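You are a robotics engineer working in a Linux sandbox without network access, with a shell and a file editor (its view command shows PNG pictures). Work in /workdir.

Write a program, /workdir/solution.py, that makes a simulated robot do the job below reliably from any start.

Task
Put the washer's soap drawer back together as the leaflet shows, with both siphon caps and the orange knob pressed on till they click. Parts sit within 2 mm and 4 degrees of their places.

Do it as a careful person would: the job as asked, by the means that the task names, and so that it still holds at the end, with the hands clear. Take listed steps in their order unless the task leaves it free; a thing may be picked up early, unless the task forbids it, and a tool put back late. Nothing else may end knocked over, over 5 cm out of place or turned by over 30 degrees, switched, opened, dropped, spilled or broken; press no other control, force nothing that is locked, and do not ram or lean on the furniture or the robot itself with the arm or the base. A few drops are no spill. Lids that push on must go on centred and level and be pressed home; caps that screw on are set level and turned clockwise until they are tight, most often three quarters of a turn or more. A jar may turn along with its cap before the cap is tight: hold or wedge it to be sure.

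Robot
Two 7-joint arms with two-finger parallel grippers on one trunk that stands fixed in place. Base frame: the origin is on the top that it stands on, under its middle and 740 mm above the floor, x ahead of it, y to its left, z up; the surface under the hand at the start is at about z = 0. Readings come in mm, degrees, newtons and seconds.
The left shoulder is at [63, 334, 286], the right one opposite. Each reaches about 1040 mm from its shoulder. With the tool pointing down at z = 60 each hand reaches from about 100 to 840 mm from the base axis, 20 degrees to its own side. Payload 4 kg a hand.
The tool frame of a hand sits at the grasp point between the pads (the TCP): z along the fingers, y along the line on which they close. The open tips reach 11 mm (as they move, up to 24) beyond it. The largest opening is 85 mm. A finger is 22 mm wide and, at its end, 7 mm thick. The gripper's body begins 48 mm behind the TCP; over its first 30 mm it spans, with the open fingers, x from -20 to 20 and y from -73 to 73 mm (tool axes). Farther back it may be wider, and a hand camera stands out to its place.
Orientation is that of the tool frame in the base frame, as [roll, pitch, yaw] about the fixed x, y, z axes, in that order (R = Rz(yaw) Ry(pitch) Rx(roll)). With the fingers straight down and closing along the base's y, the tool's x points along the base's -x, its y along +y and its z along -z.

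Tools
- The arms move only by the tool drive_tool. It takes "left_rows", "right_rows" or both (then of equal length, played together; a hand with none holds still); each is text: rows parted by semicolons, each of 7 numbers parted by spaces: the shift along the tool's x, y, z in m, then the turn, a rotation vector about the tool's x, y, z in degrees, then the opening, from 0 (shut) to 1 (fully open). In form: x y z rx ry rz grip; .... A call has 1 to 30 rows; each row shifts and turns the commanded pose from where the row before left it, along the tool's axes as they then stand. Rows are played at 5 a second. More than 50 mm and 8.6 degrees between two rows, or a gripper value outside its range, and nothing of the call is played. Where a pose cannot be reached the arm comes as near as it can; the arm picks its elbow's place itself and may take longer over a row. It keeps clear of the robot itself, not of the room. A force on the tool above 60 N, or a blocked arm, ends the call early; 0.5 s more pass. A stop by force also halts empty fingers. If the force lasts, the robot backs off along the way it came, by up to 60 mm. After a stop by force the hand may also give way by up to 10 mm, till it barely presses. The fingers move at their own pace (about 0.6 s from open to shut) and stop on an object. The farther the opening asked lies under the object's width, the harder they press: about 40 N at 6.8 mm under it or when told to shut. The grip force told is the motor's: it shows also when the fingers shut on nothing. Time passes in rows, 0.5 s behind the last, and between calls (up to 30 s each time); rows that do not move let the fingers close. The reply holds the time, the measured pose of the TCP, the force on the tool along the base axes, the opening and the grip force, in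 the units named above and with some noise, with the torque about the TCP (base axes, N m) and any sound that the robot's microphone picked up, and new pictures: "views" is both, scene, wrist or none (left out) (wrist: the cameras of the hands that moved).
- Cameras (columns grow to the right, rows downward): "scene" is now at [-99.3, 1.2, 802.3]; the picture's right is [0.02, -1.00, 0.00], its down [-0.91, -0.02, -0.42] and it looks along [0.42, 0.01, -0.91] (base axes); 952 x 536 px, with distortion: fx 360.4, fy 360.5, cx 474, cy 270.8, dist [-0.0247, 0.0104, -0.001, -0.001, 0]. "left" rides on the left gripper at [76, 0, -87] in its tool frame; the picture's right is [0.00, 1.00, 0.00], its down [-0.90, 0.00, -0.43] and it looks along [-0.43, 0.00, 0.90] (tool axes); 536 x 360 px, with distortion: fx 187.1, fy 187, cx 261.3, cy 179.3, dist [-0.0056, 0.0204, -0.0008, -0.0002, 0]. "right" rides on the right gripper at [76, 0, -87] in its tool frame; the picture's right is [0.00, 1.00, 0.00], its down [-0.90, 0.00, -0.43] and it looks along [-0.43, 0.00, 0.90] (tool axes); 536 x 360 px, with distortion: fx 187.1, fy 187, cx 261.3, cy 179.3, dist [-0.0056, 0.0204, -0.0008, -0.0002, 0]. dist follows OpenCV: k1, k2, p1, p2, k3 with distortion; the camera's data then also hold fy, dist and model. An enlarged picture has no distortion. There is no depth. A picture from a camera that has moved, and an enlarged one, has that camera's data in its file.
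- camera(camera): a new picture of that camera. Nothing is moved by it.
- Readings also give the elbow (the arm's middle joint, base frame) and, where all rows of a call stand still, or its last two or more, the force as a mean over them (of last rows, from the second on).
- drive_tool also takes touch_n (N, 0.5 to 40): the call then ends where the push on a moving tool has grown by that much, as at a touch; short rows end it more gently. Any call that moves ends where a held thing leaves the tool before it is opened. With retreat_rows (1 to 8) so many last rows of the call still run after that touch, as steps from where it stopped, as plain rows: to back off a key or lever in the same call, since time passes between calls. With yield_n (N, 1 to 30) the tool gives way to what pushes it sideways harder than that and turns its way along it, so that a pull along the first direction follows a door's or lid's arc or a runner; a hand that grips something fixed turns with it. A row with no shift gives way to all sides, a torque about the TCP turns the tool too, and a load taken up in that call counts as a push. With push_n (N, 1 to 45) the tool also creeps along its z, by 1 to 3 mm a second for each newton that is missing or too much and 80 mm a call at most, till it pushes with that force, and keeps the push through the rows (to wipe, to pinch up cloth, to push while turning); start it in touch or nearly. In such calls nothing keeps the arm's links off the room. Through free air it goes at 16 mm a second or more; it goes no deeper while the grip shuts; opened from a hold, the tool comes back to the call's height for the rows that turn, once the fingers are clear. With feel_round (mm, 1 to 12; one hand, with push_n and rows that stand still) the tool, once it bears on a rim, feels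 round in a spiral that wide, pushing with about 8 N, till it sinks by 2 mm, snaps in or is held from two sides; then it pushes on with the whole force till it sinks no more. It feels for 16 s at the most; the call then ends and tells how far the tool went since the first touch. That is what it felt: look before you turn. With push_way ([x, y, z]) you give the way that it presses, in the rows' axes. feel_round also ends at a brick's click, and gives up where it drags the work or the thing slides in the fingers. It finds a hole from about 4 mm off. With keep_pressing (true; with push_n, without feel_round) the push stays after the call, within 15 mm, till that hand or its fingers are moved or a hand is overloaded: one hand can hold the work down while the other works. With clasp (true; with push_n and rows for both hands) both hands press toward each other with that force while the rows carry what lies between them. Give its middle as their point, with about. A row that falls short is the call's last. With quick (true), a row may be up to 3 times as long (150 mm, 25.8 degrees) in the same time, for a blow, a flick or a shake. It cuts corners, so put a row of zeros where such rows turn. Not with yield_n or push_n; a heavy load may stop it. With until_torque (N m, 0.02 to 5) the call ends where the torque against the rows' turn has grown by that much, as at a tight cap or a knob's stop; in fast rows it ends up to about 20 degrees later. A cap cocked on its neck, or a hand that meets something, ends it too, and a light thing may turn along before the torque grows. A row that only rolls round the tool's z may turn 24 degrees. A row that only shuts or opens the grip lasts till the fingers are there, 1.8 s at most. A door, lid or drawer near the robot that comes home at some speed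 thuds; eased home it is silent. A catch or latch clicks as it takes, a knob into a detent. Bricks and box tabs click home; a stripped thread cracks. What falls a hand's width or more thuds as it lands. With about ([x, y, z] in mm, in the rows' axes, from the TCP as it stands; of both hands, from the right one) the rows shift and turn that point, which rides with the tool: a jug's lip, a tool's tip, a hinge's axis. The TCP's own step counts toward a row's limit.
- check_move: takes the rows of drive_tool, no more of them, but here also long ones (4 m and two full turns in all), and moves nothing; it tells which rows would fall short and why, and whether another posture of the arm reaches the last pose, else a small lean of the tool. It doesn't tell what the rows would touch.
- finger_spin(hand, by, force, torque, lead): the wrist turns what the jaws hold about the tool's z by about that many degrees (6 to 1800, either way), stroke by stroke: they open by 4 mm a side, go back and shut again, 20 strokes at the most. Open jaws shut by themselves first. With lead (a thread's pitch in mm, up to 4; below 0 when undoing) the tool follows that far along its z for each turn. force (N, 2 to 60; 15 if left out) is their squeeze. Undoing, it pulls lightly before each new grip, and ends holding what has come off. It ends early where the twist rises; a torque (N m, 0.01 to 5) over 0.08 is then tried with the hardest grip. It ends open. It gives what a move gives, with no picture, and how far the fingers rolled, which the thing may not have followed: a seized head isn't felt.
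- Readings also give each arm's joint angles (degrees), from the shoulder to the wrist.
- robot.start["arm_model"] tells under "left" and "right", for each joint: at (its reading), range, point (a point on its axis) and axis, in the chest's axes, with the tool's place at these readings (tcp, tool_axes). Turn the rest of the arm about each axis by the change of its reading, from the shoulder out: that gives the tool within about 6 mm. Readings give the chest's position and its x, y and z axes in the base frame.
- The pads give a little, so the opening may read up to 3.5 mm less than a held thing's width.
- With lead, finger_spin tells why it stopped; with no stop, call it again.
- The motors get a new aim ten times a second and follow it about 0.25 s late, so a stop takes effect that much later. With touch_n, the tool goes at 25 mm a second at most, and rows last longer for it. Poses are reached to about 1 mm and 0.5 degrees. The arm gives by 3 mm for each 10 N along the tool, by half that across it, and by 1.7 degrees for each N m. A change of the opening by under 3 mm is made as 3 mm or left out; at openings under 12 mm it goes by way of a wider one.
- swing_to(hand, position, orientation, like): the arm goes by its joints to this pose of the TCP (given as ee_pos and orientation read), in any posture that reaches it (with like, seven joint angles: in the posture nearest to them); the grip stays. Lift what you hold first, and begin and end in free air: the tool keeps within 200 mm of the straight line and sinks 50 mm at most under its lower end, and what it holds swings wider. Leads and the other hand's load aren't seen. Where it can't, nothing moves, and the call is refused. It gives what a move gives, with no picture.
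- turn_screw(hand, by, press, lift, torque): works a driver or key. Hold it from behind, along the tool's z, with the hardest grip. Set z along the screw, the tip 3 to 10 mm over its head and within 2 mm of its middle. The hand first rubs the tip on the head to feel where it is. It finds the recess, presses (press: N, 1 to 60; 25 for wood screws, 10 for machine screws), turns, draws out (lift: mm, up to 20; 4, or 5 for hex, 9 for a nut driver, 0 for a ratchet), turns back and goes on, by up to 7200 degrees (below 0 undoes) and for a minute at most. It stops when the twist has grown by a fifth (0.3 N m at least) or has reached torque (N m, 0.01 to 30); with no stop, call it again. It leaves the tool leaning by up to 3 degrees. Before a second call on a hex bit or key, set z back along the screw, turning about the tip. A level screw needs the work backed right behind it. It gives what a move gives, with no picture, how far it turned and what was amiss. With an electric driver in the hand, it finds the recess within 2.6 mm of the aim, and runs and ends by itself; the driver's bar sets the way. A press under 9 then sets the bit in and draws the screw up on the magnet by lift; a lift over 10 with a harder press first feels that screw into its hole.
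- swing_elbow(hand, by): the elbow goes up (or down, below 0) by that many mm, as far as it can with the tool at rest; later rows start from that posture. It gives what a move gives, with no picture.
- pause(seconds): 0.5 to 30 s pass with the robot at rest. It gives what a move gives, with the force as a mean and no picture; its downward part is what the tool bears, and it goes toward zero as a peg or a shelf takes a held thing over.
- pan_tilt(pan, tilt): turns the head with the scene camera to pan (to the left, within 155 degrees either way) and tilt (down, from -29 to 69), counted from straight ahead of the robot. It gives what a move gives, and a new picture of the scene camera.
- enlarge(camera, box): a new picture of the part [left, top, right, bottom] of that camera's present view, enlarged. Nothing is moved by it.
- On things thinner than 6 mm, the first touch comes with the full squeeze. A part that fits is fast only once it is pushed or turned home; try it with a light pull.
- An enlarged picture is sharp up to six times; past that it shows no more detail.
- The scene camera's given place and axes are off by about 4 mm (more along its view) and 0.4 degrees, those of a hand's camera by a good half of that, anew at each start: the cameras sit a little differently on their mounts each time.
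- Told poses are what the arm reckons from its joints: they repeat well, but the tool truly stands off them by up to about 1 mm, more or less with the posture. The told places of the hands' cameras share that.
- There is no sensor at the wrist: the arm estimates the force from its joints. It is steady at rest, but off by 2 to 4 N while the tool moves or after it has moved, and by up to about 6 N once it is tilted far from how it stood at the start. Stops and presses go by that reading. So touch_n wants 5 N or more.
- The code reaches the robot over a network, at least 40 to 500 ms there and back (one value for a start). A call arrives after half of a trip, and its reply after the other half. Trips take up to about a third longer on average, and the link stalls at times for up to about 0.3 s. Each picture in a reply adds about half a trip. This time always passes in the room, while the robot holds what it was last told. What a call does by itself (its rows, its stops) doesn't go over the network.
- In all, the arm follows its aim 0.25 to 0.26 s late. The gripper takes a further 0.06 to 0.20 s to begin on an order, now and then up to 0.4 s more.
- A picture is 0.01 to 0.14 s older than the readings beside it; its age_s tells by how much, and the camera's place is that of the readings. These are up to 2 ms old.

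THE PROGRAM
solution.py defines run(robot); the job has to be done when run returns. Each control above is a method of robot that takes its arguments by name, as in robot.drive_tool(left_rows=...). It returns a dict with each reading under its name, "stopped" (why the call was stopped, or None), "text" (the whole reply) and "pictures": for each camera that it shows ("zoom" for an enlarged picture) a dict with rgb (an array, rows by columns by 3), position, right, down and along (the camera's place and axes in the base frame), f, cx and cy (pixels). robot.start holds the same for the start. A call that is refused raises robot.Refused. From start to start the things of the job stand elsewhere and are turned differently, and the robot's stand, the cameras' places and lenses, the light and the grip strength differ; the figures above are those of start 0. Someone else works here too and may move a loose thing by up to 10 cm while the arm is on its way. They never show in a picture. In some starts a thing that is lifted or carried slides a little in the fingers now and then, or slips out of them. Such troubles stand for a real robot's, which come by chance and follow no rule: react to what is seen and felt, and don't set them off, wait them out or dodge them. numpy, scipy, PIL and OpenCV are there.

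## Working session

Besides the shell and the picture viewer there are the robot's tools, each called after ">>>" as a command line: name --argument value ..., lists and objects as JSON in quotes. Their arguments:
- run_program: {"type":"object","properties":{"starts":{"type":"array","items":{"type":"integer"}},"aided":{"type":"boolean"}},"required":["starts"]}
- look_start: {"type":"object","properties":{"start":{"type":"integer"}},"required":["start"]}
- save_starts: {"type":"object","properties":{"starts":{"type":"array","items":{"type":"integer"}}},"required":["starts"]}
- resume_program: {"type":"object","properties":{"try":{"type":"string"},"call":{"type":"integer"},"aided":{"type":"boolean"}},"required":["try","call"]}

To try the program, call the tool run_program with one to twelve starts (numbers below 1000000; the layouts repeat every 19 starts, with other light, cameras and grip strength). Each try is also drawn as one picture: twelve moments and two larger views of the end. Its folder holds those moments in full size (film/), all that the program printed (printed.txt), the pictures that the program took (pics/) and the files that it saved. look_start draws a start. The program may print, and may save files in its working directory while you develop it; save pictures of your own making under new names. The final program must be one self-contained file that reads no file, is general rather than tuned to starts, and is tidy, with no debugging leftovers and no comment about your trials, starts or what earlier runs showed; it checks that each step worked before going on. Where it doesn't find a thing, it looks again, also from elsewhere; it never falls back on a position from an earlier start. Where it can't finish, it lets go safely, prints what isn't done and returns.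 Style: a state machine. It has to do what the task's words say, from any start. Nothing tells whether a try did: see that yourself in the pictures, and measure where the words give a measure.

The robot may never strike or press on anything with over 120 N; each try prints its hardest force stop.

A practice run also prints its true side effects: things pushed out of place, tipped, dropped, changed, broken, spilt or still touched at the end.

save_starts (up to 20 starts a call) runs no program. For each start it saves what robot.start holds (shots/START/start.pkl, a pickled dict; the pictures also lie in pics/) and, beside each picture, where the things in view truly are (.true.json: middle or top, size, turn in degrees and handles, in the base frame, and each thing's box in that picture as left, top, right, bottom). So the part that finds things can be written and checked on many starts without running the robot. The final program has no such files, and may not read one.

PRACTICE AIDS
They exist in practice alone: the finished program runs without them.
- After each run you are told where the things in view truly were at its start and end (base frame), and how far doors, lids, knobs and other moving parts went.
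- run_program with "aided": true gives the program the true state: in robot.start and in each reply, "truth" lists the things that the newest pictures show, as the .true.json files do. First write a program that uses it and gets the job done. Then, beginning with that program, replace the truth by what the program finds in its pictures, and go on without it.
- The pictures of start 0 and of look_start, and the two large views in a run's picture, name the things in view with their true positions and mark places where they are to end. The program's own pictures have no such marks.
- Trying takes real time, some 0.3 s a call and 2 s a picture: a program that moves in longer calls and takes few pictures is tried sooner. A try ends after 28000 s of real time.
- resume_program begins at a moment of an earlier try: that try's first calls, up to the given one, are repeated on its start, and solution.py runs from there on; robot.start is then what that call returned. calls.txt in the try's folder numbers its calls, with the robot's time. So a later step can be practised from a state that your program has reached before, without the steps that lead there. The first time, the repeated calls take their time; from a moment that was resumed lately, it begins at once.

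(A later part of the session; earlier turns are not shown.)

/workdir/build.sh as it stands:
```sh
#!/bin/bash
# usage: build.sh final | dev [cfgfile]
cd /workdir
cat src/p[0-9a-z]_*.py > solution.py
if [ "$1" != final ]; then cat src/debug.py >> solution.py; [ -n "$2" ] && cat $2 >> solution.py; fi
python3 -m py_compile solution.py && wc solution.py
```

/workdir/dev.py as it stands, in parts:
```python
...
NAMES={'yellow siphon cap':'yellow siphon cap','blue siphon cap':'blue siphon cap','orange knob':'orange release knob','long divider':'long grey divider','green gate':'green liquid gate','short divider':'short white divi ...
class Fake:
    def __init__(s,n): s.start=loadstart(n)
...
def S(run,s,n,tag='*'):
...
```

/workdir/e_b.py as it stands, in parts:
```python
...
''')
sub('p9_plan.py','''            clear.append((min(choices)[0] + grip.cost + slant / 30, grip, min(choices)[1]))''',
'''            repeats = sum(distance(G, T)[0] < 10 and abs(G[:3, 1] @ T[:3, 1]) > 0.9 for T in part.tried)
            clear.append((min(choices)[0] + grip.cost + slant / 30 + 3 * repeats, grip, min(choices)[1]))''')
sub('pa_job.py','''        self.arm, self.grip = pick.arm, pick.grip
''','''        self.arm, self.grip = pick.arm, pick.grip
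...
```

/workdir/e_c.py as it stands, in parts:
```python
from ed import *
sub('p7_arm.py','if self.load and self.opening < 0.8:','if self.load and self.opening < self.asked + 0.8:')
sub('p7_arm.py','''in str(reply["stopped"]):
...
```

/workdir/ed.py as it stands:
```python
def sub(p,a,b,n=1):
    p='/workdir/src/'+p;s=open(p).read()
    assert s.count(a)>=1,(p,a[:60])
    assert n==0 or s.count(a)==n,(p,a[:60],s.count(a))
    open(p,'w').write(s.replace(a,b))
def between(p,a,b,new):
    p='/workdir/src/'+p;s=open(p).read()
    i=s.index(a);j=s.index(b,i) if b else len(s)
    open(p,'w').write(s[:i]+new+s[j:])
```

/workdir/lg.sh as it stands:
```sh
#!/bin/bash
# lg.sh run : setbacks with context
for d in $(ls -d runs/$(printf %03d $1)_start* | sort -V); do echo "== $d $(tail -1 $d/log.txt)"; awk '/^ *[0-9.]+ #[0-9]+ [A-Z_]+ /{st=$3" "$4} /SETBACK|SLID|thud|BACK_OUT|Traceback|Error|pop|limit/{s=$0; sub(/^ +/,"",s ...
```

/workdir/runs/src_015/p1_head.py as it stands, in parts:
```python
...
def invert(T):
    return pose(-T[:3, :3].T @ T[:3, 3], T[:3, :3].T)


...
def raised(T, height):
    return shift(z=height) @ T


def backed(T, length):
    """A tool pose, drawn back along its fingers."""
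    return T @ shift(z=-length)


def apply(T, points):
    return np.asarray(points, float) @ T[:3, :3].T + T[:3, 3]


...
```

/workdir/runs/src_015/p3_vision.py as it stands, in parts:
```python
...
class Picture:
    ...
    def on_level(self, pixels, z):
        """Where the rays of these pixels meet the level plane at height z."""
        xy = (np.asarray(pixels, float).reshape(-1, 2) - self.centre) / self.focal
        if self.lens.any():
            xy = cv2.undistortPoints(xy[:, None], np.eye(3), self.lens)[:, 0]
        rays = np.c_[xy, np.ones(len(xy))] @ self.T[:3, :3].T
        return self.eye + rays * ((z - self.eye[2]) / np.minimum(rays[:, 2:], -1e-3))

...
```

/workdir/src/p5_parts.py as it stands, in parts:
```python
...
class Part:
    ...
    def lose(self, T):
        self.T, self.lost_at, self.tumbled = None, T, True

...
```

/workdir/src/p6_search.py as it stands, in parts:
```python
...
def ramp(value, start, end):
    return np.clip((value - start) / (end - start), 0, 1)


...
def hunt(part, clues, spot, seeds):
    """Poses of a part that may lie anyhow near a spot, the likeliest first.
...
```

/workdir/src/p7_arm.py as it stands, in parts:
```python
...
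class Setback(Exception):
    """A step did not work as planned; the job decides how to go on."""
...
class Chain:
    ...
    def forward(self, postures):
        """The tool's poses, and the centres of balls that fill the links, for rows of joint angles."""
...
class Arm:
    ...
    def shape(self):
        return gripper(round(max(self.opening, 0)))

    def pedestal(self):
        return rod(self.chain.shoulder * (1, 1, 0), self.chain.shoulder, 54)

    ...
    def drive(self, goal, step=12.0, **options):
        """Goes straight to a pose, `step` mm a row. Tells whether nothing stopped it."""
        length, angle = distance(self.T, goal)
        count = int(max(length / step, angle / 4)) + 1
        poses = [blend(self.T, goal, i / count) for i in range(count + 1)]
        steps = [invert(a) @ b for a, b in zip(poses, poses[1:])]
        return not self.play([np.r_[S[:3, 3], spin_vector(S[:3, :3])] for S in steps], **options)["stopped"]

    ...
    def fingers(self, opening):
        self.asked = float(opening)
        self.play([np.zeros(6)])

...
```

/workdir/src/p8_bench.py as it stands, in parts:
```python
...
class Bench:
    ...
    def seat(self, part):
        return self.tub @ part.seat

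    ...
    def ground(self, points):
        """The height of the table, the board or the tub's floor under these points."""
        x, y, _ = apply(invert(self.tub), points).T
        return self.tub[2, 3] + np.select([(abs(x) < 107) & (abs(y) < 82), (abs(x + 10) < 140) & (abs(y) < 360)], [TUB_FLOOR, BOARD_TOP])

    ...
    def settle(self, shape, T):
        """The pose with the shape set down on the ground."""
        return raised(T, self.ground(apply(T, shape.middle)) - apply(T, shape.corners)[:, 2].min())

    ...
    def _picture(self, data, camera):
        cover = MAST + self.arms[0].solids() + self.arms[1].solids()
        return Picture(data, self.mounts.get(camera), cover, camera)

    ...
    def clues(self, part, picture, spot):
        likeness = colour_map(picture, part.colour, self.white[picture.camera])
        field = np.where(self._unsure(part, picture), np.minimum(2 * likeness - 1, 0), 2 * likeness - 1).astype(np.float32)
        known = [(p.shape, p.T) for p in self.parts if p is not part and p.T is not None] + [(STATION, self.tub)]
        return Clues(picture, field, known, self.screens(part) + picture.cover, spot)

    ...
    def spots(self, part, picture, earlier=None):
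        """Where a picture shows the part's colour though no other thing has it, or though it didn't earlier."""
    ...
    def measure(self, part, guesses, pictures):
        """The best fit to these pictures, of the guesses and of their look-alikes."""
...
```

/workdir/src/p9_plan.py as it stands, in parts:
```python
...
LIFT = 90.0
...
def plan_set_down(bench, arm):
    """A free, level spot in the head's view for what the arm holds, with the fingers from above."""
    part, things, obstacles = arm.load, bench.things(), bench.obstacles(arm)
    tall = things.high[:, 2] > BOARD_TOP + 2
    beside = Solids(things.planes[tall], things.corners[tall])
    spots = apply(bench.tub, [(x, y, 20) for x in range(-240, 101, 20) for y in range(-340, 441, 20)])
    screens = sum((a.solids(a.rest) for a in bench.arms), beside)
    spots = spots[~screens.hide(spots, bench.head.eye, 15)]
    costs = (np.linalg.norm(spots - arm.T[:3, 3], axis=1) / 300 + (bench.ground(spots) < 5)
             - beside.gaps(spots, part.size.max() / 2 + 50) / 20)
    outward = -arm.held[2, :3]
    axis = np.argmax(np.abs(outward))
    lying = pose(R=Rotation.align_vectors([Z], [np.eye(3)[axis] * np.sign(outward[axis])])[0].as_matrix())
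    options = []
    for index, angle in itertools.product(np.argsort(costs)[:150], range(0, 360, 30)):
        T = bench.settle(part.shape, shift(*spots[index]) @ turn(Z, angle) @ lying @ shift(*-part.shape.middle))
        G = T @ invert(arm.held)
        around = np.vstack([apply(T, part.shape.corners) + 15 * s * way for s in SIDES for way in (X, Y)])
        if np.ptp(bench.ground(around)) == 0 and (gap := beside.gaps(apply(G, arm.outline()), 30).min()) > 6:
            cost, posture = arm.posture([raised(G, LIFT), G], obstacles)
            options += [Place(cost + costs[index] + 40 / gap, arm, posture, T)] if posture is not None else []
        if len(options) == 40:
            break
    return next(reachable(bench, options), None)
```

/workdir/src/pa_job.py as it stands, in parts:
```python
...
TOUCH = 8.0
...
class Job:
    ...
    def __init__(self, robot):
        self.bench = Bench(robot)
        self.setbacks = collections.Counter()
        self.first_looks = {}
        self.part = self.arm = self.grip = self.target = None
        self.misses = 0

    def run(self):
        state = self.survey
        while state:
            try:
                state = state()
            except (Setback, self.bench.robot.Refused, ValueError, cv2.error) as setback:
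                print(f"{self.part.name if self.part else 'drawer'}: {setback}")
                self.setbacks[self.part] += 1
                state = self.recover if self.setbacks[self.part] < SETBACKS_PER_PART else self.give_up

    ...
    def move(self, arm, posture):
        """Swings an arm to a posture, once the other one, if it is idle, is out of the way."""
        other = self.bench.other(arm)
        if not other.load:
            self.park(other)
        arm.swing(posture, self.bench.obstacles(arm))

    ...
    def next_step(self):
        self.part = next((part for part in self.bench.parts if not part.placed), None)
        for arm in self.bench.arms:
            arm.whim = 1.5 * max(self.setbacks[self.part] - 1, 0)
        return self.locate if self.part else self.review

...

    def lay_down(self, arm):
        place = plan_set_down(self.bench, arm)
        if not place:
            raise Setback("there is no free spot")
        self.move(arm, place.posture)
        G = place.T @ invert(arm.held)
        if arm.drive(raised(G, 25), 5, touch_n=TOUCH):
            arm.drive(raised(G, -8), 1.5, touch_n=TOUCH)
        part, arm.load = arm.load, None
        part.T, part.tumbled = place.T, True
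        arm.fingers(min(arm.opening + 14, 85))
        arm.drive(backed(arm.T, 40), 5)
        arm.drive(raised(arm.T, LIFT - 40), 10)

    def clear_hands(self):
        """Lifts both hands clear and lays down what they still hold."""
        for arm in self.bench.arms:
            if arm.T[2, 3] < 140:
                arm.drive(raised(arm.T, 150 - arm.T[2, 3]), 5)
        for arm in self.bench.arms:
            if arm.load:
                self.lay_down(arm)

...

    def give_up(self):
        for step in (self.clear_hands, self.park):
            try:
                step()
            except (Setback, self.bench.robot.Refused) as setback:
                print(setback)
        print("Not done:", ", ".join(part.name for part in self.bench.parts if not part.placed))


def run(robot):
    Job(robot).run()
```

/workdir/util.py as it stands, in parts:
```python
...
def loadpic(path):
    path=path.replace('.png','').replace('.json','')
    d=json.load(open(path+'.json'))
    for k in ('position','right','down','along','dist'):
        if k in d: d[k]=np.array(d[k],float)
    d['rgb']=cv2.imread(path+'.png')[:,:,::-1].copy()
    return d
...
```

```bash
cd /workdir && cat > e_d.py <<'E'
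from ed import *
sub('p7_arm.py','self.chain.shoulder, 54)','self.chain.shoulder, 66)')
sub('pa_job.py','''        while state:
            try:
''','''        while state:
            for arm in self.bench.arms:
                arm.whim = 1.5 * max(self.setbacks[self.part] - 1, 0)
            try:
''')
sub('pa_job.py','''        for arm in self.bench.arms:
            arm.whim = 1.5 * max(self.setbacks[self.part] - 1, 0)
        return self.locate''','''        return self.locate''')
sub('p9_plan.py','''/ 300 + (bench.ground(spots) < 5)
''','''/ 300 + (bench.ground(spots) < 5) + 2 * ramp(spots[:, 0], 200, 100)
''')
between('pa_job.py','    def lay_down(self, arm):','    def clear_hands','''    def lay_down(self, arm):
        place = plan_set_down(self.bench, arm)
        if not place:
            raise Setback("there is no free spot")
        self.move(arm, place.posture)
        self.lower(arm, place.T)

    def lower(self, arm, T):
        """Lowers what the arm holds by feel toward this pose, and lets it go."""
        G = T @ invert(arm.held)
        if arm.drive(raised(G, 25), 5, touch_n=TOUCH):
            arm.drive(raised(G, -8), 1.5, touch_n=TOUCH)
        part, arm.load = arm.load, None
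        part.T, part.tumbled = T, True
        arm.fingers(min(arm.opening + 14, 85))
        arm.drive(backed(arm.T, 40), 5)
        arm.drive(raised(arm.T, LIFT - 40), 10)

''')
between('pa_job.py','    def give_up(self):','def run(robot)','''    def let_go(self):
        """Lowers what a hand could lay down nowhere else, right where it is."""
        for arm in self.bench.arms:
            if arm.load:
                self.lower(arm, self.bench.settle(arm.load.shape, arm.T @ arm.held))

    def give_up(self):
        for step in (self.clear_hands, self.let_go, self.park):
            try:
                step()
            except self.troubles as trouble:
                print(trouble)
        print("Not done:", ", ".join(part.name for part in self.bench.parts if not part.placed))


''')
sub('pa_job.py','except (Setback, self.bench.robot.Refused, ValueError, cv2.error) as setback:','except self.troubles as setback:')
sub('pa_job.py','''        self.setbacks = collections.Counter()
''','''        self.troubles = (Setback, robot.Refused, ValueError, cv2.error)
        self.setbacks = collections.Counter()
''')
E
python3 e_d.py; sed -n 1,45p src/pa_job.py; cat m23.py m24.py | head -70
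```

```text
# -------------------------------------------------------------------- the job

TOUCH = 8.0
SINK = 2.5
SQUEEZE = 8.0
PRESSES = (25.0, 35.0, 45.0)
NUDGES = ((0, 0), (-0.6, 0), (0.6, 0), (0, 0.8), (0, -0.8), (-1.2, 0), (1.2, 0))
SETBACKS_PER_PART = 10


def bearing_of(direction):
    return float(np.degrees(np.arctan2(direction[1], direction[0])))


class Job:
    """The state machine. Each state is a method that returns the next one, or None at the end."""

    def __init__(self, robot):
        self.bench = Bench(robot)
        self.troubles = (Setback, robot.Refused, ValueError, cv2.error)
        self.setbacks = collections.Counter()
        self.first_looks = {}
        self.part = self.arm = self.grip = self.target = None
        self.misses = 0

    def run(self):
        state = self.survey
        while state:
            for arm in self.bench.arms:
                arm.whim = 1.5 * max(self.setbacks[self.part] - 1, 0)
            try:
                state = state()
            except self.troubles as setback:
                print(f"{self.part.name if self.part else 'drawer'}: {setback}")
                self.setbacks[self.part] += 1
                state = self.recover if self.setbacks[self.part] < SETBACKS_PER_PART else self.give_up

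    # -- helpers

    def park(self, *arms):
        for arm in arms or self.bench.arms:
            arm.swing(arm.rest, self.bench.obstacles(arm))

from dev import *
import sys,collections
o=pickle.load(open('drops.pkl','rb'))
def scene(d):
    j,b=S(12,d['s'],d['n'],d['tag']);p=j.part
    for a in b.arms: a.load=None;a.joints=a.rest;a.T=a.chain.forward(a.rest)[0][0];a.opening=20
    p.T=p.canonical(d['T']);p.tumbled=True
    return j,b,p
def where(d):
    x,y,z=d['rel'];return 'off' if z<-20 else 'tub' if abs(x)<115 and abs(y)<85 else 'out'
if __name__=='__main__':
    k=int(sys.argv[1]);res={}
    for i in range(k,len(o),int(sys.argv[2])):
        d=o[i]
        if where(d)=='off': continue
        j,b,p=scene(d);t=time.time()
        r='seat' if b.sits(p,p.T) else 'ok' if eval(sys.argv[3]) else 'none'
        res[i]=(r,time.time()-t)
    pickle.dump(res,open('res%d.pkl'%k,'wb'))
from m23 import *
res={**pickle.load(open('res0.pkl','rb')),**pickle.load(open('res1.pkl','rb'))}
c=collections.defaultdict(collections.Counter)
for i,(r,t) in res.items(): c[o[i]['part'],where(o[i])][r]+=1
for k in c: print(k,dict(c[k]))
print(collections.Counter(r for r,t in res.values()),'time',np.percentile([t for r,t in res.values()],[50,90,100]))
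```

```bash
cd /workdir && ./build.sh dev && cp -r src runs/src_017
```

```text
  2314  13842 115686 solution.py
```

>>> run_program --starts '[100,101,102,103,104,105,106,107,108,109,110,111]' --aided true

```text
start 100: the program ran to its end; ended at 849 s after 494 calls; force stops 0; side effects: none; picture: runs/017_start100/film.png
truly, at the start (base frame, mm): long grey divider middle [320.0, 265.0, 34.0], turned -90.0 degrees; short white divider middle [365.0, 375.0, 34.0], turned -90.0 degrees; green liquid gate middle [265.0, 375.0, 41.0], turned -90.0 degrees; blue softener cover middle [362.0, -85.0, 23.0], turned -90.0 degrees; white drawer front middle [129.0, -155.0, 41.0], turned -42.0 degrees; blue siphon cap middle [348.0, -226.0, 19.0], turned -139.0 degrees; yellow siphon cap middle [279.0, -246.0, 19.0], turned 11.0 degrees; orange release knob middle [427.0, -229.0, 20.0], turned 2.0 degrees; soap drawer leaflet middle [584.0, 56.0, 133.0], turned -93.0 degrees; soap drawer tub middle [319.0, 90.0, 37.0], turned -90.0 degrees; green work board middle [320.0, 90.0, 12.0], turned -90.0 degrees
truly, at the end (base frame, mm): long grey divider middle [330.0, 90.0, 38.0], turned -90.0 degrees; short white divider middle [361.0, 48.0, 38.0], turned -90.0 degrees; green liquid gate middle [360.0, 132.0, 45.0], turned -90.0 degrees; blue softener cover middle [291.0, 49.0, 72.0], turned -90.0 degrees; white drawer front middle [202.0, 90.0, 48.0], turned -90.0 degrees; yellow siphon cap middle [399.0, 48.0, 37.0], turned -91.0 degrees; orange release knob middle [404.0, 132.0, 60.0], turned -11.0 degrees; navy hand towel middle [462.0, -746.0, 384.0], its own corners [[450.0, -548.0, 210.0], [454.0, -935.0, 219.0], [466.0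, -946.0, 212.0], [478.0, -568.0, 219.0]], 6% lying open
The soap drawer is together.

start 101: the program ran to its end; ended at 851 s after 479 calls; force stops 0; side effects: none; picture: runs/017_start101/film.png
truly, at the start (base frame, mm): long grey divider middle [320.0, 265.0, 34.0], turned -90.0 degrees; short white divider middle [365.0, 375.0, 34.0], turned -90.0 degrees; green liquid gate middle [265.0, 375.0, 41.0], turned -90.0 degrees; blue softener cover middle [362.0, -85.0, 23.0], turned -90.0 degrees; white drawer front middle [222.0, -150.0, 45.0], turned -90.0 degrees; blue siphon cap middle [394.0, -308.0, 10.0], turned 75.0 degrees; yellow siphon cap middle [417.0, -254.0, 19.0], turned 89.0 degrees; orange release knob middle [288.0, -264.0, 20.0], turned 62.0 degrees; soap drawer leaflet middle [590.0, 90.0, 133.0], turned -90.0 degrees; soap drawer tub middle [319.0, 90.0, 37.0], turned -90.0 degrees; green work board middle [320.0, 90.0, 12.0], turned -90.0 degrees
truly, at the end (base frame, mm): long grey divider middle [330.0, 91.0, 38.0], turned -90.0 degrees; short white divider middle [360.0, 49.0, 38.0], turned -90.0 degrees; green liquid gate middle [361.0, 132.0, 45.0], turned -90.0 degrees; blue softener cover middle [291.0, 49.0, 72.0], turned -90.0 degrees; white drawer front middle [202.0, 90.0, 48.0], turned -90.0 degrees; blue siphon cap middle [318.0, 49.0, 37.0], turned -1.0 degrees; yellow siphon cap middle [399.0, 49.0, 37.0], turned -89.0 degrees; orange release knob middle [404.0, 133.0, 60.0], turned 47.0 degrees; navy hand towel middle [462.0, -746.0, 384.0], its own corners [[450.0, -548.0, 210.0], [454.0, -935.0, 219.0], [467.0, -946.0, 212.0], [478.0, -568.0, 219.0]], 6% lying open
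blue siphon cap: it has been moved
The soap drawer is together.

start 102: the program ran to its end; ended at 1014 s after 516 calls; force stops 0; side effects: none; picture: runs/017_start102/film.png
truly, at the start (base frame, mm): long grey divider middle [355.0, 185.0, 22.0], turned 68.0 degrees; short white divider middle [365.0, 325.0, 34.0], turned -90.0 degrees; green liquid gate middle [265.0, 325.0, 41.0], turned -90.0 degrees; blue softener cover middle [362.0, -135.0, 23.0], turned -90.0 degrees; white drawer front middle [244.0, -287.0, 45.0], turned -94.0 degrees; blue siphon cap middle [433.0, -344.0, 10.0], turned -113.0 degrees; yellow siphon cap middle [472.0, -271.0, 15.0], turned 8.0 degrees; orange release knob middle [326.0, -314.0, 20.0], turned 146.0 degrees; soap drawer leaflet middle [582.0, 26.0, 133.0], turned -91.0 degrees; soap drawer tub middle [319.0, 40.0, 37.0], turned -90.0 degrees; green work board middle [320.0, 40.0, 12.0], turned -90.0 degrees
truly, at the end (base frame, mm): long grey divider middle [331.0, 40.0, 38.0], turned -90.0 degrees; short white divider middle [361.0, -2.0, 38.0], turned -90.0 degrees; green liquid gate middle [361.0, 82.0, 45.0], turned -90.0 degrees; blue softener cover middle [291.0, -2.0, 72.0], turned -90.0 degrees; white drawer front middle [204.0, 39.0, 48.0], turned -90.0 degrees; yellow siphon cap middle [400.0, -2.0, 37.0], turned -92.0 degrees; orange release knob middle [405.0, 82.0, 60.0], turned 131.0 degrees
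The soap drawer is together.

start 103: the program did not end by itself; ended at 729 s after 368 calls; force stops 0; side effects: none; picture: runs/017_start103/film.png
truly, at the start (base frame, mm): long grey divider middle [320.0, 165.0, 34.0], turned -90.0 degrees; short white divider middle [365.0, 275.0, 34.0], turned -90.0 degrees; green liquid gate middle [265.0, 275.0, 41.0], turned -90.0 degrees; blue softener cover middle [362.0, -185.0, 23.0], turned -90.0 degrees; white drawer front middle [180.0, -236.0, 45.0], turned -115.0 degrees; blue siphon cap middle [344.0, -267.0, 19.0], turned 93.0 degrees; yellow siphon cap middle [464.0, -381.0, 15.0], turned -90.0 degrees; orange release knob middle [444.0, -275.0, 20.0], turned 179.0 degrees; soap drawer leaflet middle [579.0, -26.0, 133.0], turned -91.0 degrees; soap drawer tub middle [319.0, -10.0, 37.0], turned -90.0 degrees; green work board middle [320.0, -10.0, 12.0], turned -90.0 degrees
truly, at the end (base frame, mm): long grey divider middle [331.0, -10.0, 38.0], turned -90.0 degrees; short white divider middle [365.0, 275.0, 34.0], turned -90.0 degrees; green liquid gate middle [361.0, 33.0, 52.0], turned -178.0 degrees; blue softener cover middle [362.0, -185.0, 23.0], turned -90.0 degrees; white drawer front middle [180.0, -236.0, 45.0], turned -115.0 degrees; blue siphon cap middle [319.0, -52.0, 37.0], turned -179.0 degrees; yellow siphon cap middle [400.0, -52.0, 37.0], turned -90.0 degrees; orange release knob middle [405.0, 32.0, 60.0], turned -179.0 degrees; soap drawer tub middle [320.0, -10.0, 37.0], turned -90.0 degrees; green work board middle [320.0, -10.0, 12.0], turned -90.0 degrees; soap drawer leaflet middle [579.0, -26.0, 133.0], turned -91.0 degrees
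green gate: it slipped out of the fingers

start 104: the program ran to its end; ended at 1138 s after 611 calls; force stops 0; side effects: none; picture: runs/017_start104/film.png
truly, at the start (base frame, mm): long grey divider middle [369.0, 205.0, 21.0], turned -90.0 degrees; short white divider middle [365.0, 375.0, 34.0], turned -90.0 degrees; green liquid gate middle [265.0, 375.0, 41.0], turned -90.0 degrees; blue softener cover middle [432.0, -104.0, 23.0], turned -177.0 degrees; white drawer front middle [99.0, -150.0, 36.0], turned 95.0 degrees; blue siphon cap middle [280.0, -223.0, 19.0], turned 68.0 degrees; yellow siphon cap middle [348.0, -287.0, 10.0], turned -176.0 degrees; orange release knob middle [429.0, -220.0, 20.0], turned -83.0 degrees; soap drawer tub middle [319.0, 90.0, 37.0], turned -90.0 degrees; soap drawer leaflet middle [593.0, 90.0, 133.0], turned -90.0 degrees; green work board middle [320.0, 90.0, 12.0], turned -90.0 degrees
truly, at the end (base frame, mm): long grey divider middle [330.0, 89.0, 38.0], turned -90.0 degrees; short white divider middle [360.0, 47.0, 38.0], turned 90.0 degrees; green liquid gate middle [360.0, 131.0, 45.0], turned -91.0 degrees; blue softener cover middle [291.0, 47.0, 72.0], turned -90.0 degrees; white drawer front middle [202.0, 91.0, 48.0], turned -90.0 degrees; yellow siphon cap middle [399.0, 48.0, 37.0], turned -176.0 degrees; orange release knob middle [404.0, 132.0, 60.0], turned -101.0 degrees; navy hand towel middle [462.0, -746.0, 384.0], its own corners [[450.0, -548.0, 210.0], [454.0, -935.0, 219.0], [466.0, -946.0, 212.0], [478.0, -568.0, 219.0]], 6% lying open
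long divider: it slipped out of the fingers
short divider: it slipped out of the fingers
short divider: it slipped out of the fingers
short divider: it slipped out of the fingers
The soap drawer is together.

start 105: the program ran to its end; ended at 951 s after 546 calls; force stops 0; side effects: none; picture: runs/017_start105/film.png
truly, at the start (base frame, mm): long grey divider middle [270.0, 215.0, 34.0], turned -90.0 degrees; short white divider middle [315.0, 325.0, 34.0], turned -90.0 degrees; green liquid gate middle [215.0, 325.0, 41.0], turned -90.0 degrees; blue softener cover middle [312.0, -135.0, 23.0], turned -90.0 degrees; white drawer front middle [172.0, -200.0, 45.0], turned -90.0 degrees; blue siphon cap middle [273.0, -226.0, 19.0], turned -46.0 degrees; yellow siphon cap middle [400.0, -270.0, 19.0], turned 0.0 degrees; orange release knob middle [404.0, -333.0, 15.0], turned 149.0 degrees; soap drawer leaflet middle [534.0, 54.0, 133.0], turned -88.0 degrees; soap drawer tub middle [269.0, 40.0, 37.0], turned -90.0 degrees; green work board middle [270.0, 40.0, 12.0], turned -90.0 degrees
truly, at the end (base frame, mm): long grey divider middle [280.0, 40.0, 38.0], turned -90.0 degrees; short white divider middle [311.0, -1.0, 38.0], turned -90.0 degrees; green liquid gate middle [310.0, 82.0, 45.0], turned -90.0 degrees; blue softener cover middle [241.0, -1.0, 72.0], turned -90.0 degrees; white drawer front middle [153.0, 40.0, 48.0], turned -90.0 degrees; yellow siphon cap middle [349.0, -2.0, 37.0], turned 179.0 degrees; orange release knob middle [354.0, 82.0, 60.0], turned -106.0 degrees
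blue siphon cap: it slipped out of the fingers
blue siphon cap: laid down to be taken anew
blue siphon cap: it slipped out of the fingers
The soap drawer is together.

start 106: the program ran to its end; ended at 1089 s after 598 calls; force stops 0; side effects: none; picture: runs/017_start106/film.png
truly, at the start (base frame, mm): long grey divider middle [320.0, 215.0, 34.0], turned -90.0 degrees; short white divider middle [365.0, 325.0, 34.0], turned -90.0 degrees; green liquid gate middle [265.0, 325.0, 41.0], turned -90.0 degrees; blue softener cover middle [362.0, -135.0, 23.0], turned -90.0 degrees; white drawer front middle [222.0, -200.0, 45.0], turned -90.0 degrees; blue siphon cap middle [433.0, -356.0, 10.0], turned 167.0 degrees; yellow siphon cap middle [352.0, -209.0, 19.0], turned 0.0 degrees; orange release knob middle [288.0, -337.0, 12.0], turned -177.0 degrees; soap drawer leaflet middle [580.0, 30.0, 133.0], turned -90.0 degrees; soap drawer tub middle [319.0, 40.0, 37.0], turned -90.0 degrees; green work board middle [320.0, 40.0, 12.0], turned -90.0 degrees
truly, at the end (base frame, mm): long grey divider middle [330.0, 40.0, 38.0], turned -90.0 degrees; short white divider middle [360.0, -2.0, 38.0], turned -90.0 degrees; green liquid gate middle [360.0, 82.0, 45.0], turned -90.0 degrees; blue softener cover middle [291.0, -2.0, 72.0], turned -90.0 degrees; white drawer front middle [202.0, 39.0, 48.0], turned -90.0 degrees; blue siphon cap middle [318.0, -2.0, 37.0], turned 29.0 degrees; yellow siphon cap middle [399.0, -2.0, 37.0], turned -90.0 degrees; orange release knob middle [404.0, 82.0, 60.0], turned 6.0 degrees
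blue siphon cap: it slipped out of the fingers
blue siphon cap: it slipped out of the fingers
orange knob: laid down to be taken anew
softener cover: a swing was stopped: stopped (right hand): the held thing left the tool; the commanded pose is now the measured one
softener cover: it slipped out of the fingers
The soap drawer is together.

start 107: the program ran to its end; ended at 828 s after 512 calls; force stops 0; side effects: none; picture: runs/017_start107/film.png
truly, at the start (base frame, mm): long grey divider middle [320.0, 115.0, 34.0], turned -90.0 degrees; short white divider middle [365.0, 225.0, 34.0], turned -90.0 degrees; green liquid gate middle [265.0, 225.0, 41.0], turned -90.0 degrees; blue softener cover middle [362.0, -235.0, 23.0], turned -90.0 degrees; white drawer front middle [222.0, -300.0, 45.0], turned -90.0 degrees; blue siphon cap middle [497.0, -415.0, 10.0], turned -73.0 degrees; yellow siphon cap middle [366.0, -336.0, 19.0], turned 95.0 degrees; orange release knob middle [344.0, -449.0, 12.0], turned -5.0 degrees; soap drawer leaflet middle [590.0, -64.0, 133.0], turned -91.0 degrees; soap drawer tub middle [319.0, -60.0, 37.0], turned -90.0 degrees; green work board middle [320.0, -60.0, 12.0], turned -90.0 degrees
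truly, at the end (base frame, mm): long grey divider middle [331.0, -61.0, 38.0], turned -90.0 degrees; short white divider middle [361.0, -103.0, 38.0], turned -90.0 degrees; green liquid gate middle [361.0, -19.0, 45.0], turned -90.0 degrees; blue softener cover middle [291.0, -102.0, 72.0], turned -90.0 degrees; white drawer front middle [203.0, -60.0, 48.0], turned -90.0 degrees; blue siphon cap middle [318.0, -102.0, 37.0], turned -1.0 degrees; yellow siphon cap middle [399.0, -103.0, 37.0], turned -179.0 degrees; orange release knob middle [405.0, -19.0, 60.0], turned 71.0 degrees
The soap drawer is together.

start 108: the program ran to its end; ended at 1015 s after 494 calls; force stops 0; side effects: none; picture: runs/017_start108/film.png
truly, at the start (base frame, mm): long grey divider middle [270.0, 165.0, 34.0], turned -90.0 degrees; short white divider middle [315.0, 275.0, 34.0], turned -90.0 degrees; green liquid gate middle [215.0, 275.0, 41.0], turned -90.0 degrees; blue softener cover middle [346.0, -185.0, 23.0], turned -122.0 degrees; white drawer front middle [172.0, -250.0, 45.0], turned -90.0 degrees; blue siphon cap middle [341.0, -411.0, 10.0], turned -67.0 degrees; yellow siphon cap middle [247.0, -402.0, 10.0], turned -76.0 degrees; orange release knob middle [420.0, -377.0, 11.0], turned -157.0 degrees; soap drawer leaflet middle [540.0, -10.0, 133.0], turned -90.0 degrees; soap drawer tub middle [269.0, -10.0, 37.0], turned -90.0 degrees; green work board middle [270.0, -10.0, 12.0], turned -90.0 degrees
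truly, at the end (base frame, mm): long grey divider middle [280.0, -10.0, 38.0], turned -90.0 degrees; short white divider middle [310.0, -52.0, 38.0], turned -90.0 degrees; green liquid gate middle [311.0, 31.0, 45.0], turned -90.0 degrees; blue softener cover middle [241.0, -52.0, 72.0], turned -90.0 degrees; white drawer front middle [152.0, -11.0, 48.0], turned -90.0 degrees; yellow siphon cap middle [349.0, -52.0, 37.0], turned -90.0 degrees; orange release knob middle [354.0, 32.0, 60.0], turned -122.0 degrees
yellow siphon cap: it has been moved
The soap drawer is together.

start 109: the program ran to its end; ended at 853 s after 487 calls; force stops 0; side effects: none; picture: runs/017_start109/film.png
truly, at the start (base frame, mm): long grey divider middle [320.0, 215.0, 34.0], turned -90.0 degrees; short white divider middle [365.0, 325.0, 34.0], turned -90.0 degrees; green liquid gate middle [265.0, 325.0, 41.0], turned -90.0 degrees; blue softener cover middle [336.0, -132.0, 23.0], turned -78.0 degrees; white drawer front middle [232.0, -305.0, 45.0], turned 27.0 degrees; blue siphon cap middle [425.0, -343.0, 10.0], turned -129.0 degrees; yellow siphon cap middle [387.0, -217.0, 19.0], turned 88.0 degrees; orange release knob middle [453.0, -215.0, 20.0], turned 99.0 degrees; soap drawer leaflet middle [576.0, 105.0, 133.0], turned -89.0 degrees; soap drawer tub middle [319.0, 40.0, 37.0], turned -90.0 degrees; green work board middle [320.0, 40.0, 12.0], turned -90.0 degrees
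truly, at the end (base frame, mm): long grey divider middle [331.0, 39.0, 38.0], turned -90.0 degrees; short white divider middle [361.0, -3.0, 38.0], turned -90.0 degrees; green liquid gate middle [361.0, 82.0, 45.0], turned -90.0 degrees; blue softener cover middle [291.0, -2.0, 72.0], turned -90.0 degrees; white drawer front middle [203.0, 39.0, 48.0], turned -90.0 degrees; blue siphon cap middle [318.0, -2.0, 37.0], turned -179.0 degrees; yellow siphon cap middle [399.0, -2.0, 37.0], turned -90.0 degrees; orange release knob middle [404.0, 82.0, 60.0], turned 83.0 degrees
The soap drawer is together.

start 110: the program ran to its end; ended at 948 s after 497 calls; force stops 0; side effects: none; picture: runs/017_start110/film.png
truly, at the start (base frame, mm): long grey divider middle [270.0, 215.0, 34.0], turned -90.0 degrees; short white divider middle [315.0, 325.0, 34.0], turned -90.0 degrees; green liquid gate middle [215.0, 325.0, 41.0], turned -90.0 degrees; blue softener cover middle [312.0, -135.0, 23.0], turned -90.0 degrees; white drawer front middle [172.0, -200.0, 45.0], turned -90.0 degrees; blue siphon cap middle [316.0, -234.0, 19.0], turned -117.0 degrees; yellow siphon cap middle [402.0, -301.0, 19.0], turned -2.0 degrees; orange release knob middle [242.0, -307.0, 20.0], turned -123.0 degrees; soap drawer leaflet middle [535.0, 54.0, 133.0], turned -91.0 degrees; soap drawer tub middle [269.0, 40.0, 37.0], turned -90.0 degrees; green work board middle [270.0, 40.0, 12.0], turned -90.0 degrees
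truly, at the end (base frame, mm): long grey divider middle [281.0, 40.0, 38.0], turned -90.0 degrees; short white divider middle [311.0, -2.0, 38.0], turned -90.0 degrees; green liquid gate middle [310.0, 82.0, 45.0], turned -90.0 degrees; blue softener cover middle [241.0, -2.0, 72.0], turned -90.0 degrees; white drawer front middle [153.0, 39.0, 48.0], turned -90.0 degrees; blue siphon cap middle [268.0, -3.0, 37.0], turned 179.0 degrees; yellow siphon cap middle [349.0, -3.0, 37.0], turned -179.0 degrees; orange release knob middle [354.0, 81.0, 60.0], turned -133.0 degrees
The soap drawer is together.

start 111: the program ran to its end; ended at 777 s after 481 calls; force stops 0; side effects: none; picture: runs/017_start111/film.png
truly, at the start (base frame, mm): long grey divider middle [320.0, 165.0, 34.0], turned -90.0 degrees; short white divider middle [365.0, 275.0, 34.0], turned -90.0 degrees; green liquid gate middle [265.0, 275.0, 41.0], turned -90.0 degrees; blue softener cover middle [362.0, -185.0, 23.0], turned -90.0 degrees; white drawer front middle [187.0, -240.0, 45.0], turned -95.0 degrees; blue siphon cap middle [435.0, -297.0, 19.0], turned -32.0 degrees; yellow siphon cap middle [346.0, -269.0, 19.0], turned 29.0 degrees; orange release knob middle [384.0, -429.0, 11.0], turned 114.0 degrees; soap drawer leaflet middle [581.0, -50.0, 133.0], turned -91.0 degrees; soap drawer tub middle [319.0, -10.0, 37.0], turned -90.0 degrees; green work board middle [320.0, -10.0, 12.0], turned -90.0 degrees
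truly, at the end (base frame, mm): long grey divider middle [331.0, -10.0, 38.0], turned -90.0 degrees; short white divider middle [360.0, -51.0, 38.0], turned -90.0 degrees; green liquid gate middle [361.0, 32.0, 45.0], turned -90.0 degrees; blue softener cover middle [291.0, -52.0, 72.0], turned -90.0 degrees; white drawer front middle [203.0, -11.0, 48.0], turned -90.0 degrees; blue siphon cap middle [318.0, -52.0, 37.0], turned 179.0 degrees; yellow siphon cap middle [399.0, -52.0, 37.0], turned 179.0 degrees; orange release knob middle [404.0, 32.0, 60.0], turned 124.0 degrees
The soap drawer is together.
```

```bash
cd /workdir; tail -12 runs/017_start103/log.txt | cut -c1-200; cat runs/017_start103/printed.txt | tail; tail -3 runs/017_start103/calls.txt | cut -c1-200; ls -la --time-style=full-iso runs/017_start103 | sort -k7 | tail -6; ./lg.sh 17 130 | grep -v "^$" | cut -c1-170
```

```text
 661.6 #337    pre sup 0.87 n 161 chg [ 1.52 -0.78  0.03  0.    0.   -0.2 ] 
 661.6 #337 TAKE green gate
 664.8 #339    pre sup 0.77 n 158 chg [-0.1   0.31  0.05 -0.    0.02  0.16] 
 676.8 #344 CARRY green gate
 679.9 #345    > swing_to right {} stopped (right hand): the held thing left the tool; the commanded pose [] p [360.7, 30.4, 199.9] F [-0.5, 2.1, 0.6] w 0.0
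 679.9 #345 !! SETBACK it slipped out of the fingers
 679.9 #345 RECOVER green gate
 679.9 #345 LOCATE green gate
 683.2 #347    at {'green ': ([389, 37, 22], [361.0, 33.0, 52.0])}
 683.2 #347 INSPECT green gate
 698.1 #353    measure green gate sup 0.44 [96, 2] mid [384.68  38.28  32.16] rot [-3.43 78.22 -5.39] drift [ 0.9  0.3 -2.  -0.6  0.1 -0.1  0.4 -0.1  1.3]
 698.1 #353 SEARCH green gate
green gate: it slipped out of the fingers
366 725.2 s swing_to
367 728.3 s swing_to
368 728.7 s enlarge
-rw-r--r--  1 agent agent   14854 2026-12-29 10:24:41.182101052 +0000 log.txt
-rw-r--r--  1 agent agent    8155 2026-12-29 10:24:41.183259092 +0000 s0353_search.pkl
-rw-r--r--  1 agent agent   71283 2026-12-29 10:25:14.808236188 +0000 all.txt
drwxr-xr-x  2 agent agent   12288 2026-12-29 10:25:15.520862215 +0000 pics
drwxr-xr-x  2 agent agent    4096 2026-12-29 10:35:45.882300116 +0000 film
drwxr-xr-x  4 agent agent    4096 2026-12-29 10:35:45.978300120 +0000 .
== runs/017_start100  848.9 #494 END real 1671 cpu 114
  [BACK_OUT drawer] 768.7 #471 BACK_OUT drawer front
== runs/017_start101  850.4 #479 END real 1713 cpu 126
  [TAKE blue] 193.3 #101 !! SETBACK it has been moved
== runs/017_start102 1012.9 #516 END real 1888 cpu 128
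== runs/017_start103  698.1 #353 SEARCH green gate
  [HAND_OVER blue] 271.5 #119 load sup 0.65 n 372  [-0. -0. -0. 0. 0. 0.] w 19.2 SLID
  [BACK_OUT blue] 338.5 #157 BACK_OUT blue siphon cap
  [ALIGN blue] 340.9 #165 load sup 0.56 n 310  [0. 0. 0. 0. 0. 0.] w 20.8 SLID
  [CARRY green] 679.9 #345 !! SETBACK it slipped out of the fingers
== runs/017_start104 1137.4 #611 END real 2085 cpu 162
  [TAKE long] 408.2 #233 !! SETBACK it slipped out of the fingers
  [CARRY short] 634.3 #366 !! SETBACK it slipped out of the fingers
  [HAND_OVER short] 678.8 #388 !! SETBACK it slipped out of the fingers
  [CARRY short] 762.6 #428 > swing_to left {} the held thing left the tool; the commanded pose ['heard: thud'] p [335.4, 245.5, 201.9] F [-2.5, -0
  [CARRY short] 762.6 #428 !! SETBACK it slipped out of the fingers
  [ALIGN short] 885.0 #476 load sup 0.87 n 414  [ 0. 0. -0. 0. 0. 0.] w 3.9 SLID
  [ALIGN drawer] 1085.7 #587 load sup 0.91 n 806  [-0. 0. 0. 0. 0. 0.] w 13.5 SLID
== runs/017_start105  950.7 #546 END real 1975 cpu 170
  [HAND_OVER blue] 213.5 #119 > swing_to left {} the held thing left the tool; the commanded pose ['heard: thud'] p [403.8, -107.5, 176.1] F [4.5, 4.
  [HAND_OVER blue] 213.5 #119 !! SETBACK it slipped out of the fingers
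  [SET_DOWN blue] 283.8 #149 !! SETBACK laid down to be taken anew
  [CARRY blue] 370.6 #186 !! SETBACK it slipped out of the fingers
== runs/017_start106 1088.7 #598 END real 2076 cpu 182
  [HAND_OVER blue] 214.0 #116 !! SETBACK it slipped out of the fingers
  [HAND_OVER blue] 267.6 #140 > swing_to right {} the held thing left the tool; the commanded pose ['heard: thud'] p [352.4, 103.6, 134.4] F [-1.2, 0
  [HAND_OVER blue] 267.6 #140 !! SETBACK it slipped out of the fingers
  [SET_DOWN orange] 457.4 #237 !! SETBACK laid down to be taken anew
  [ALIGN long] 631.5 #340 load sup 0.91 n 558  [ 0. -0. 0. 0. 0. 0.] w 4.0 SLID
  [BACK_OUT short] 847.7 #460 BACK_OUT short divider
  [CARRY softener] 930.2 #514 !! SETBACK a swing was stopped: the held thing left the tool
  [RECOVER softener] 932.0 #515 !! SETBACK it slipped out of the fingers
== runs/017_start107  827.5 #512 END real 1777 cpu 130
== runs/017_start108 1013.8 #494 END real 1928 cpu 145
  [TAKE yellow] 92.3 #34 !! SETBACK it has been moved
== runs/017_start109  852.3 #487 END real 1737 cpu 126
== runs/017_start110  947.5 #497 END real 1814 cpu 142
== runs/017_start111  776.2 #481 END real 1598 cpu 120
  [ALIGN orange] 332.7 #201 load sup 0.89 n 400  [-0. -0. 0. 0. 0. 0.] w 24.4 SLID
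  [ALIGN drawer] 698.0 #455 load sup 0.90 n 806  [ 0. -0. -0. 0. 0. 0.] w 13.7 SLID
```

```bash
cd /workdir && tail -18 runs/017_start103/calls.txt | tr '\n' ';'; ls runs/017_start103/pics | tail -8; free -m; cat /sys/fs/cgroup/memory.max /sys/fs/cgroup/memory.events /sys/fs/cgroup/memory.peak 2>/dev/null; dmesg 2>/dev/null | tail -5; nproc; df -h /workdir | tail -1; du -sh runs; cat util.py | head -30
```

```text
351 695.6 s swing_to;352 698.1 s swing_to;353 698.5 s enlarge;354 703.6 s swing_to;355 706.6 s swing_to;356 706.9 s enlarge;357 707.6 s enlarge;358 708.1 s enlarge;359 708.7 s enlarge;360 712.1 s swing_to;361 714.9 s swing_to;362 715.2 s enlarge;363 718.4 s swing_to;364 718.8 s enlarge;365 722.3 s swing_to;366 725.2 s swing_to;367 728.3 s swing_to;368 728.7 s enlarge;405_zoom.json
405_zoom.png
408_zoom.json
408_zoom.png
410_zoom.json
410_zoom.png
414_zoom.json
414_zoom.png
               total        used        free      shared  buff/cache   available
Mem:            3984         374        2809          13        1048        3610
Swap:              0           0           0
2
/dev/vda        252G   12G   70G  15% /
11G	runs
import numpy as np, cv2, pickle, json, glob, os
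def loadstart(s): return pickle.load(open(f'/workdir/shots/{s}/start.pkl','rb'))
def loadpic(path):
    path=path.replace('.png','').replace('.json','')
    d=json.load(open(path+'.json'))
    for k in ('position','right','down','along','dist'):
        if k in d: d[k]=np.array(d[k],float)
    d['rgb']=cv2.imread(path+'.png')[:,:,::-1].copy()
    return d
def proj(p,X):
    d=np.asarray(X,float)-p['position']
    z=d@p['along']; x=(d@p['right'])/z; y=(d@p['down'])/z
    if 'dist' in p:
        k1,k2,p1,p2,k3=p['dist']; r2=x*x+y*y; f=1+k1*r2+k2*r2*r2+k3*r2**3
        x,y=x*f+2*p1*x*y+p2*(r2+2*x*x), y*f+p1*(r2+2*y*y)+2*p2*x*y
    return np.stack([p['cx']+p['f']*x,p['cy']+p.get('fy',p['f'])*y],-1)
def ray(p,uv):
    uv=np.asarray(uv,float)
    x=(uv[...,0]-p['cx'])/p['f']; y=(uv[...,1]-p['cy'])/p.get('fy',p['f'])
    if 'dist' in p:
        k1,k2,p1,p2,k3=p['dist']; x0,y0=x,y
        for _ in range(20):
            r2=x*x+y*y; f=1+k1*r2+k2*r2*r2+k3*r2**3
            x,y=(x0-2*p1*x*y-p2*(r2+2*x*x))/f,(y0-p1*(r2+2*y*y)-2*p2*x*y)/f
    d=x[...,None]*p['right']+y[...,None]*p['down']+p['along']
    return d/np.linalg.norm(d,axis=-1,keepdims=True)
def onz(p,uv,z):
    d=ray(p,uv); t=(z-p['position'][2])/d[...,2]
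    return p['position']+d*t[...,None]
def ortho(p,z,x0,x1,y0,y1,res):
```

```bash
cd /workdir && tail -9 runs/017_start103/all.txt | cut -c1-220; cat > m35.py <<'E'
from dev import *
import resource
j,b=S(17,103,353,'search');p=j.part
fs=sorted(glob.glob('runs/017_start103/pics/*_zoom.json'))[-8:]
for f in fs:
    d=loadpic(f);print(f[-14:],d['position'].round(),d['along'].round(2),round(d['f']),d['rgb'].shape)
print(p.T[:3,3],p.lost_at[:3,3])
E
python3 m35.py
```

```text
#365 722.3 swing_to {'hand': 'left', 'like': [8.05, 13.6, 0.7, 87.15, 3.5, 81.15, 24.2]}
    l [457.0, 296.1, 327.8] [-177.6, 3.2, -32.2] q [8.4, 13.6, 1.3, 87.0, 3.3, 81.2, 24.6] F [-0.3, -1.1, -0.9] w 0.0
    r [369.9, -328.7, 451.4] [-179.9, 0.0, 0.1] q [4.9, -0.1, 5.0, 80.1, -0.1, 100.0, 0.2] F [-0.9, 0.0, 0.7] w 0.0
#366 725.2 swing_to {'hand': 'left', 'like': [-35.0, 0.0, 0.0, 80.0, 0.0, 100.0, 0.0]}
    l [314.0, 506.7, 452.0] [179.9, 0.0, 34.9] q [-26.0, -0.3, 9.2, 80.2, -0.1, 100.0, 0.2] F [0.5, 0.1, -1.6] w 0.0
    r [369.8, -328.8, 451.4] [-179.9, 0.0, 0.1] q [4.9, -0.1, 5.0, 80.1, -0.1, 100.0, 0.2] F [-0.9, 0.0, 0.7] w 0.0
#367 728.3 swing_to {'hand': 'right', 'like': [48.457037851351586, 40.08913589886805, 0.01518021415791102, 71.55178390403005, -0.6000493317680358, 77.76328137184247, 41.57012307237381]}
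    l [314.4, 506.5, 451.7] [-180.0, 0.1, 34.8] q [-25.9, -0.2, 9.1, 80.2, 0.0, 100.0, 0.2] F [0.5, 0.0, -1.8] w 0.0
    r [396.6, 56.6, 185.9] [-173.3, 6.6, 90.1] q [47.0, 40.2, -2.7, 71.5, 1.0, 77.7, 40.2] F [-0.5, -1.1, 0.2] w 0.0Traceback (most recent call last):
  File "/workdir/m35.py", line 3, in <module>
    j,b=S(17,103,353,'search');p=j.part
        ~^^^^^^^^^^^^^^^^^^^^^
  File "/workdir/dev.py", line 51, in S
    r=Fake(s%19);r.start.update(d['model']);j=Job(r);b=j.bench
                                              ~~~^^^
  File "/workdir/src/pa_job.py", line 22, in __init__
    self.troubles = (Setback, robot.Refused, ValueError, cv2.error)
                              ^^^^^^^^^^^^^
AttributeError: 'Fake' object has no attribute 'Refused'
```

```bash
cd /workdir && sed -i 's/^class Fake:/class Fake:\n    Refused=KeyError/' dev.py && python3 m35.py; grep -c . runs/017_start103/all.txt; grep -A0 "^#3[56]" runs/017_start103/all.txt | cut -c1-40 | tail -9
```

```text
/398_zoom.json [268.  67. 182.] [ 0.64 -0.28 -0.72] 581 (357, 536, 3)
/402_zoom.json [-95.  -0. 806.] [ 0.47 -0.   -0.88] 864 (537, 952, 3)
/403_zoom.json [377. 551. 538.] [-0.35 -0.25 -0.9 ] 289 (357, 536, 3)
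/404_zoom.json [ 446. -330.  540.] [-0.43  0.   -0.9 ] 234 (357, 536, 3)
/405_zoom.json [-95.  -0. 806.] [ 0.47 -0.   -0.88] 2045 (537, 952, 3)
/408_zoom.json [273.   8. 265.] [ 0.47  0.22 -0.85] 655 (357, 536, 3)
/410_zoom.json [350. -70. 265.] [ 0.13  0.53 -0.84] 662 (357, 536, 3)
/414_zoom.json [407. 142. 264.] [-0.1  -0.53 -0.84] 655 (357, 536, 3)
[356.54  37.41  17.77] [360.68  30.27 139.67]
657
#361 714.9 swing_to {'hand': 'left', 'li
--
#363 718.4 swing_to {'hand': 'left', 'li
--
#365 722.3 swing_to {'hand': 'left', 'li
--
#366 725.2 swing_to {'hand': 'left', 'li
--
#367 728.3 swing_to {'hand': 'right', 'l
```

```bash
cd /workdir && cat > m35.py <<'E'
from dev import *
import resource
j,b=S(17,103,353,'search');p=j.part
seeds=[p.T,p.lost_at];p.lose(p.lost_at)
for a in b.arms: a.joints=a.rest;a.T=a.chain.forward(a.rest)[0][0]
ps=[b._picture(loadpic(f'runs/017_start103/pics/{n}_zoom'),c) for n,c in((405,'scene'),(408,'left'),(410,'left'),(414,'right'))]
spot=ps[1].on_level([[268,178]],30)[0];print(spot)
for k in range(3):
    t=time.time();cl=[b.clues(p,q,spot) for q in ps];print('clues',time.time()-t,resource.getrusage(0).ru_maxrss/1e3)
    g=hunt(p,cl,spot,seeds+[b.seat(p)]);print('hunt',time.time()-t,resource.getrusage(0).ru_maxrss/1e3)
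    f=b.measure(p,g,ps);print(f.support,apply(f.T,p.shape.middle),time.time()-t,resource.getrusage(0).ru_maxrss/1e3)
E
timeout 500 python3 m35.py
```

```text
[378.27  35.54  30.  ]
clues 0.6530823707580566 261.992
hunt 6.028768062591553 305.872
0.743297443890353 [363.73  36.32  56.48] 7.07850193977356 305.872
clues 0.5828940868377686 377.584
hunt 5.696586608886719 377.584
0.7433273389528481 [363.7   36.27  56.22] 6.710755348205566 377.584
clues 0.6006631851196289 443.352
hunt 5.6000330448150635 443.352
0.6733942522300984 [361.67  32.18  53.4 ] 6.5795981884002686 443.352
```

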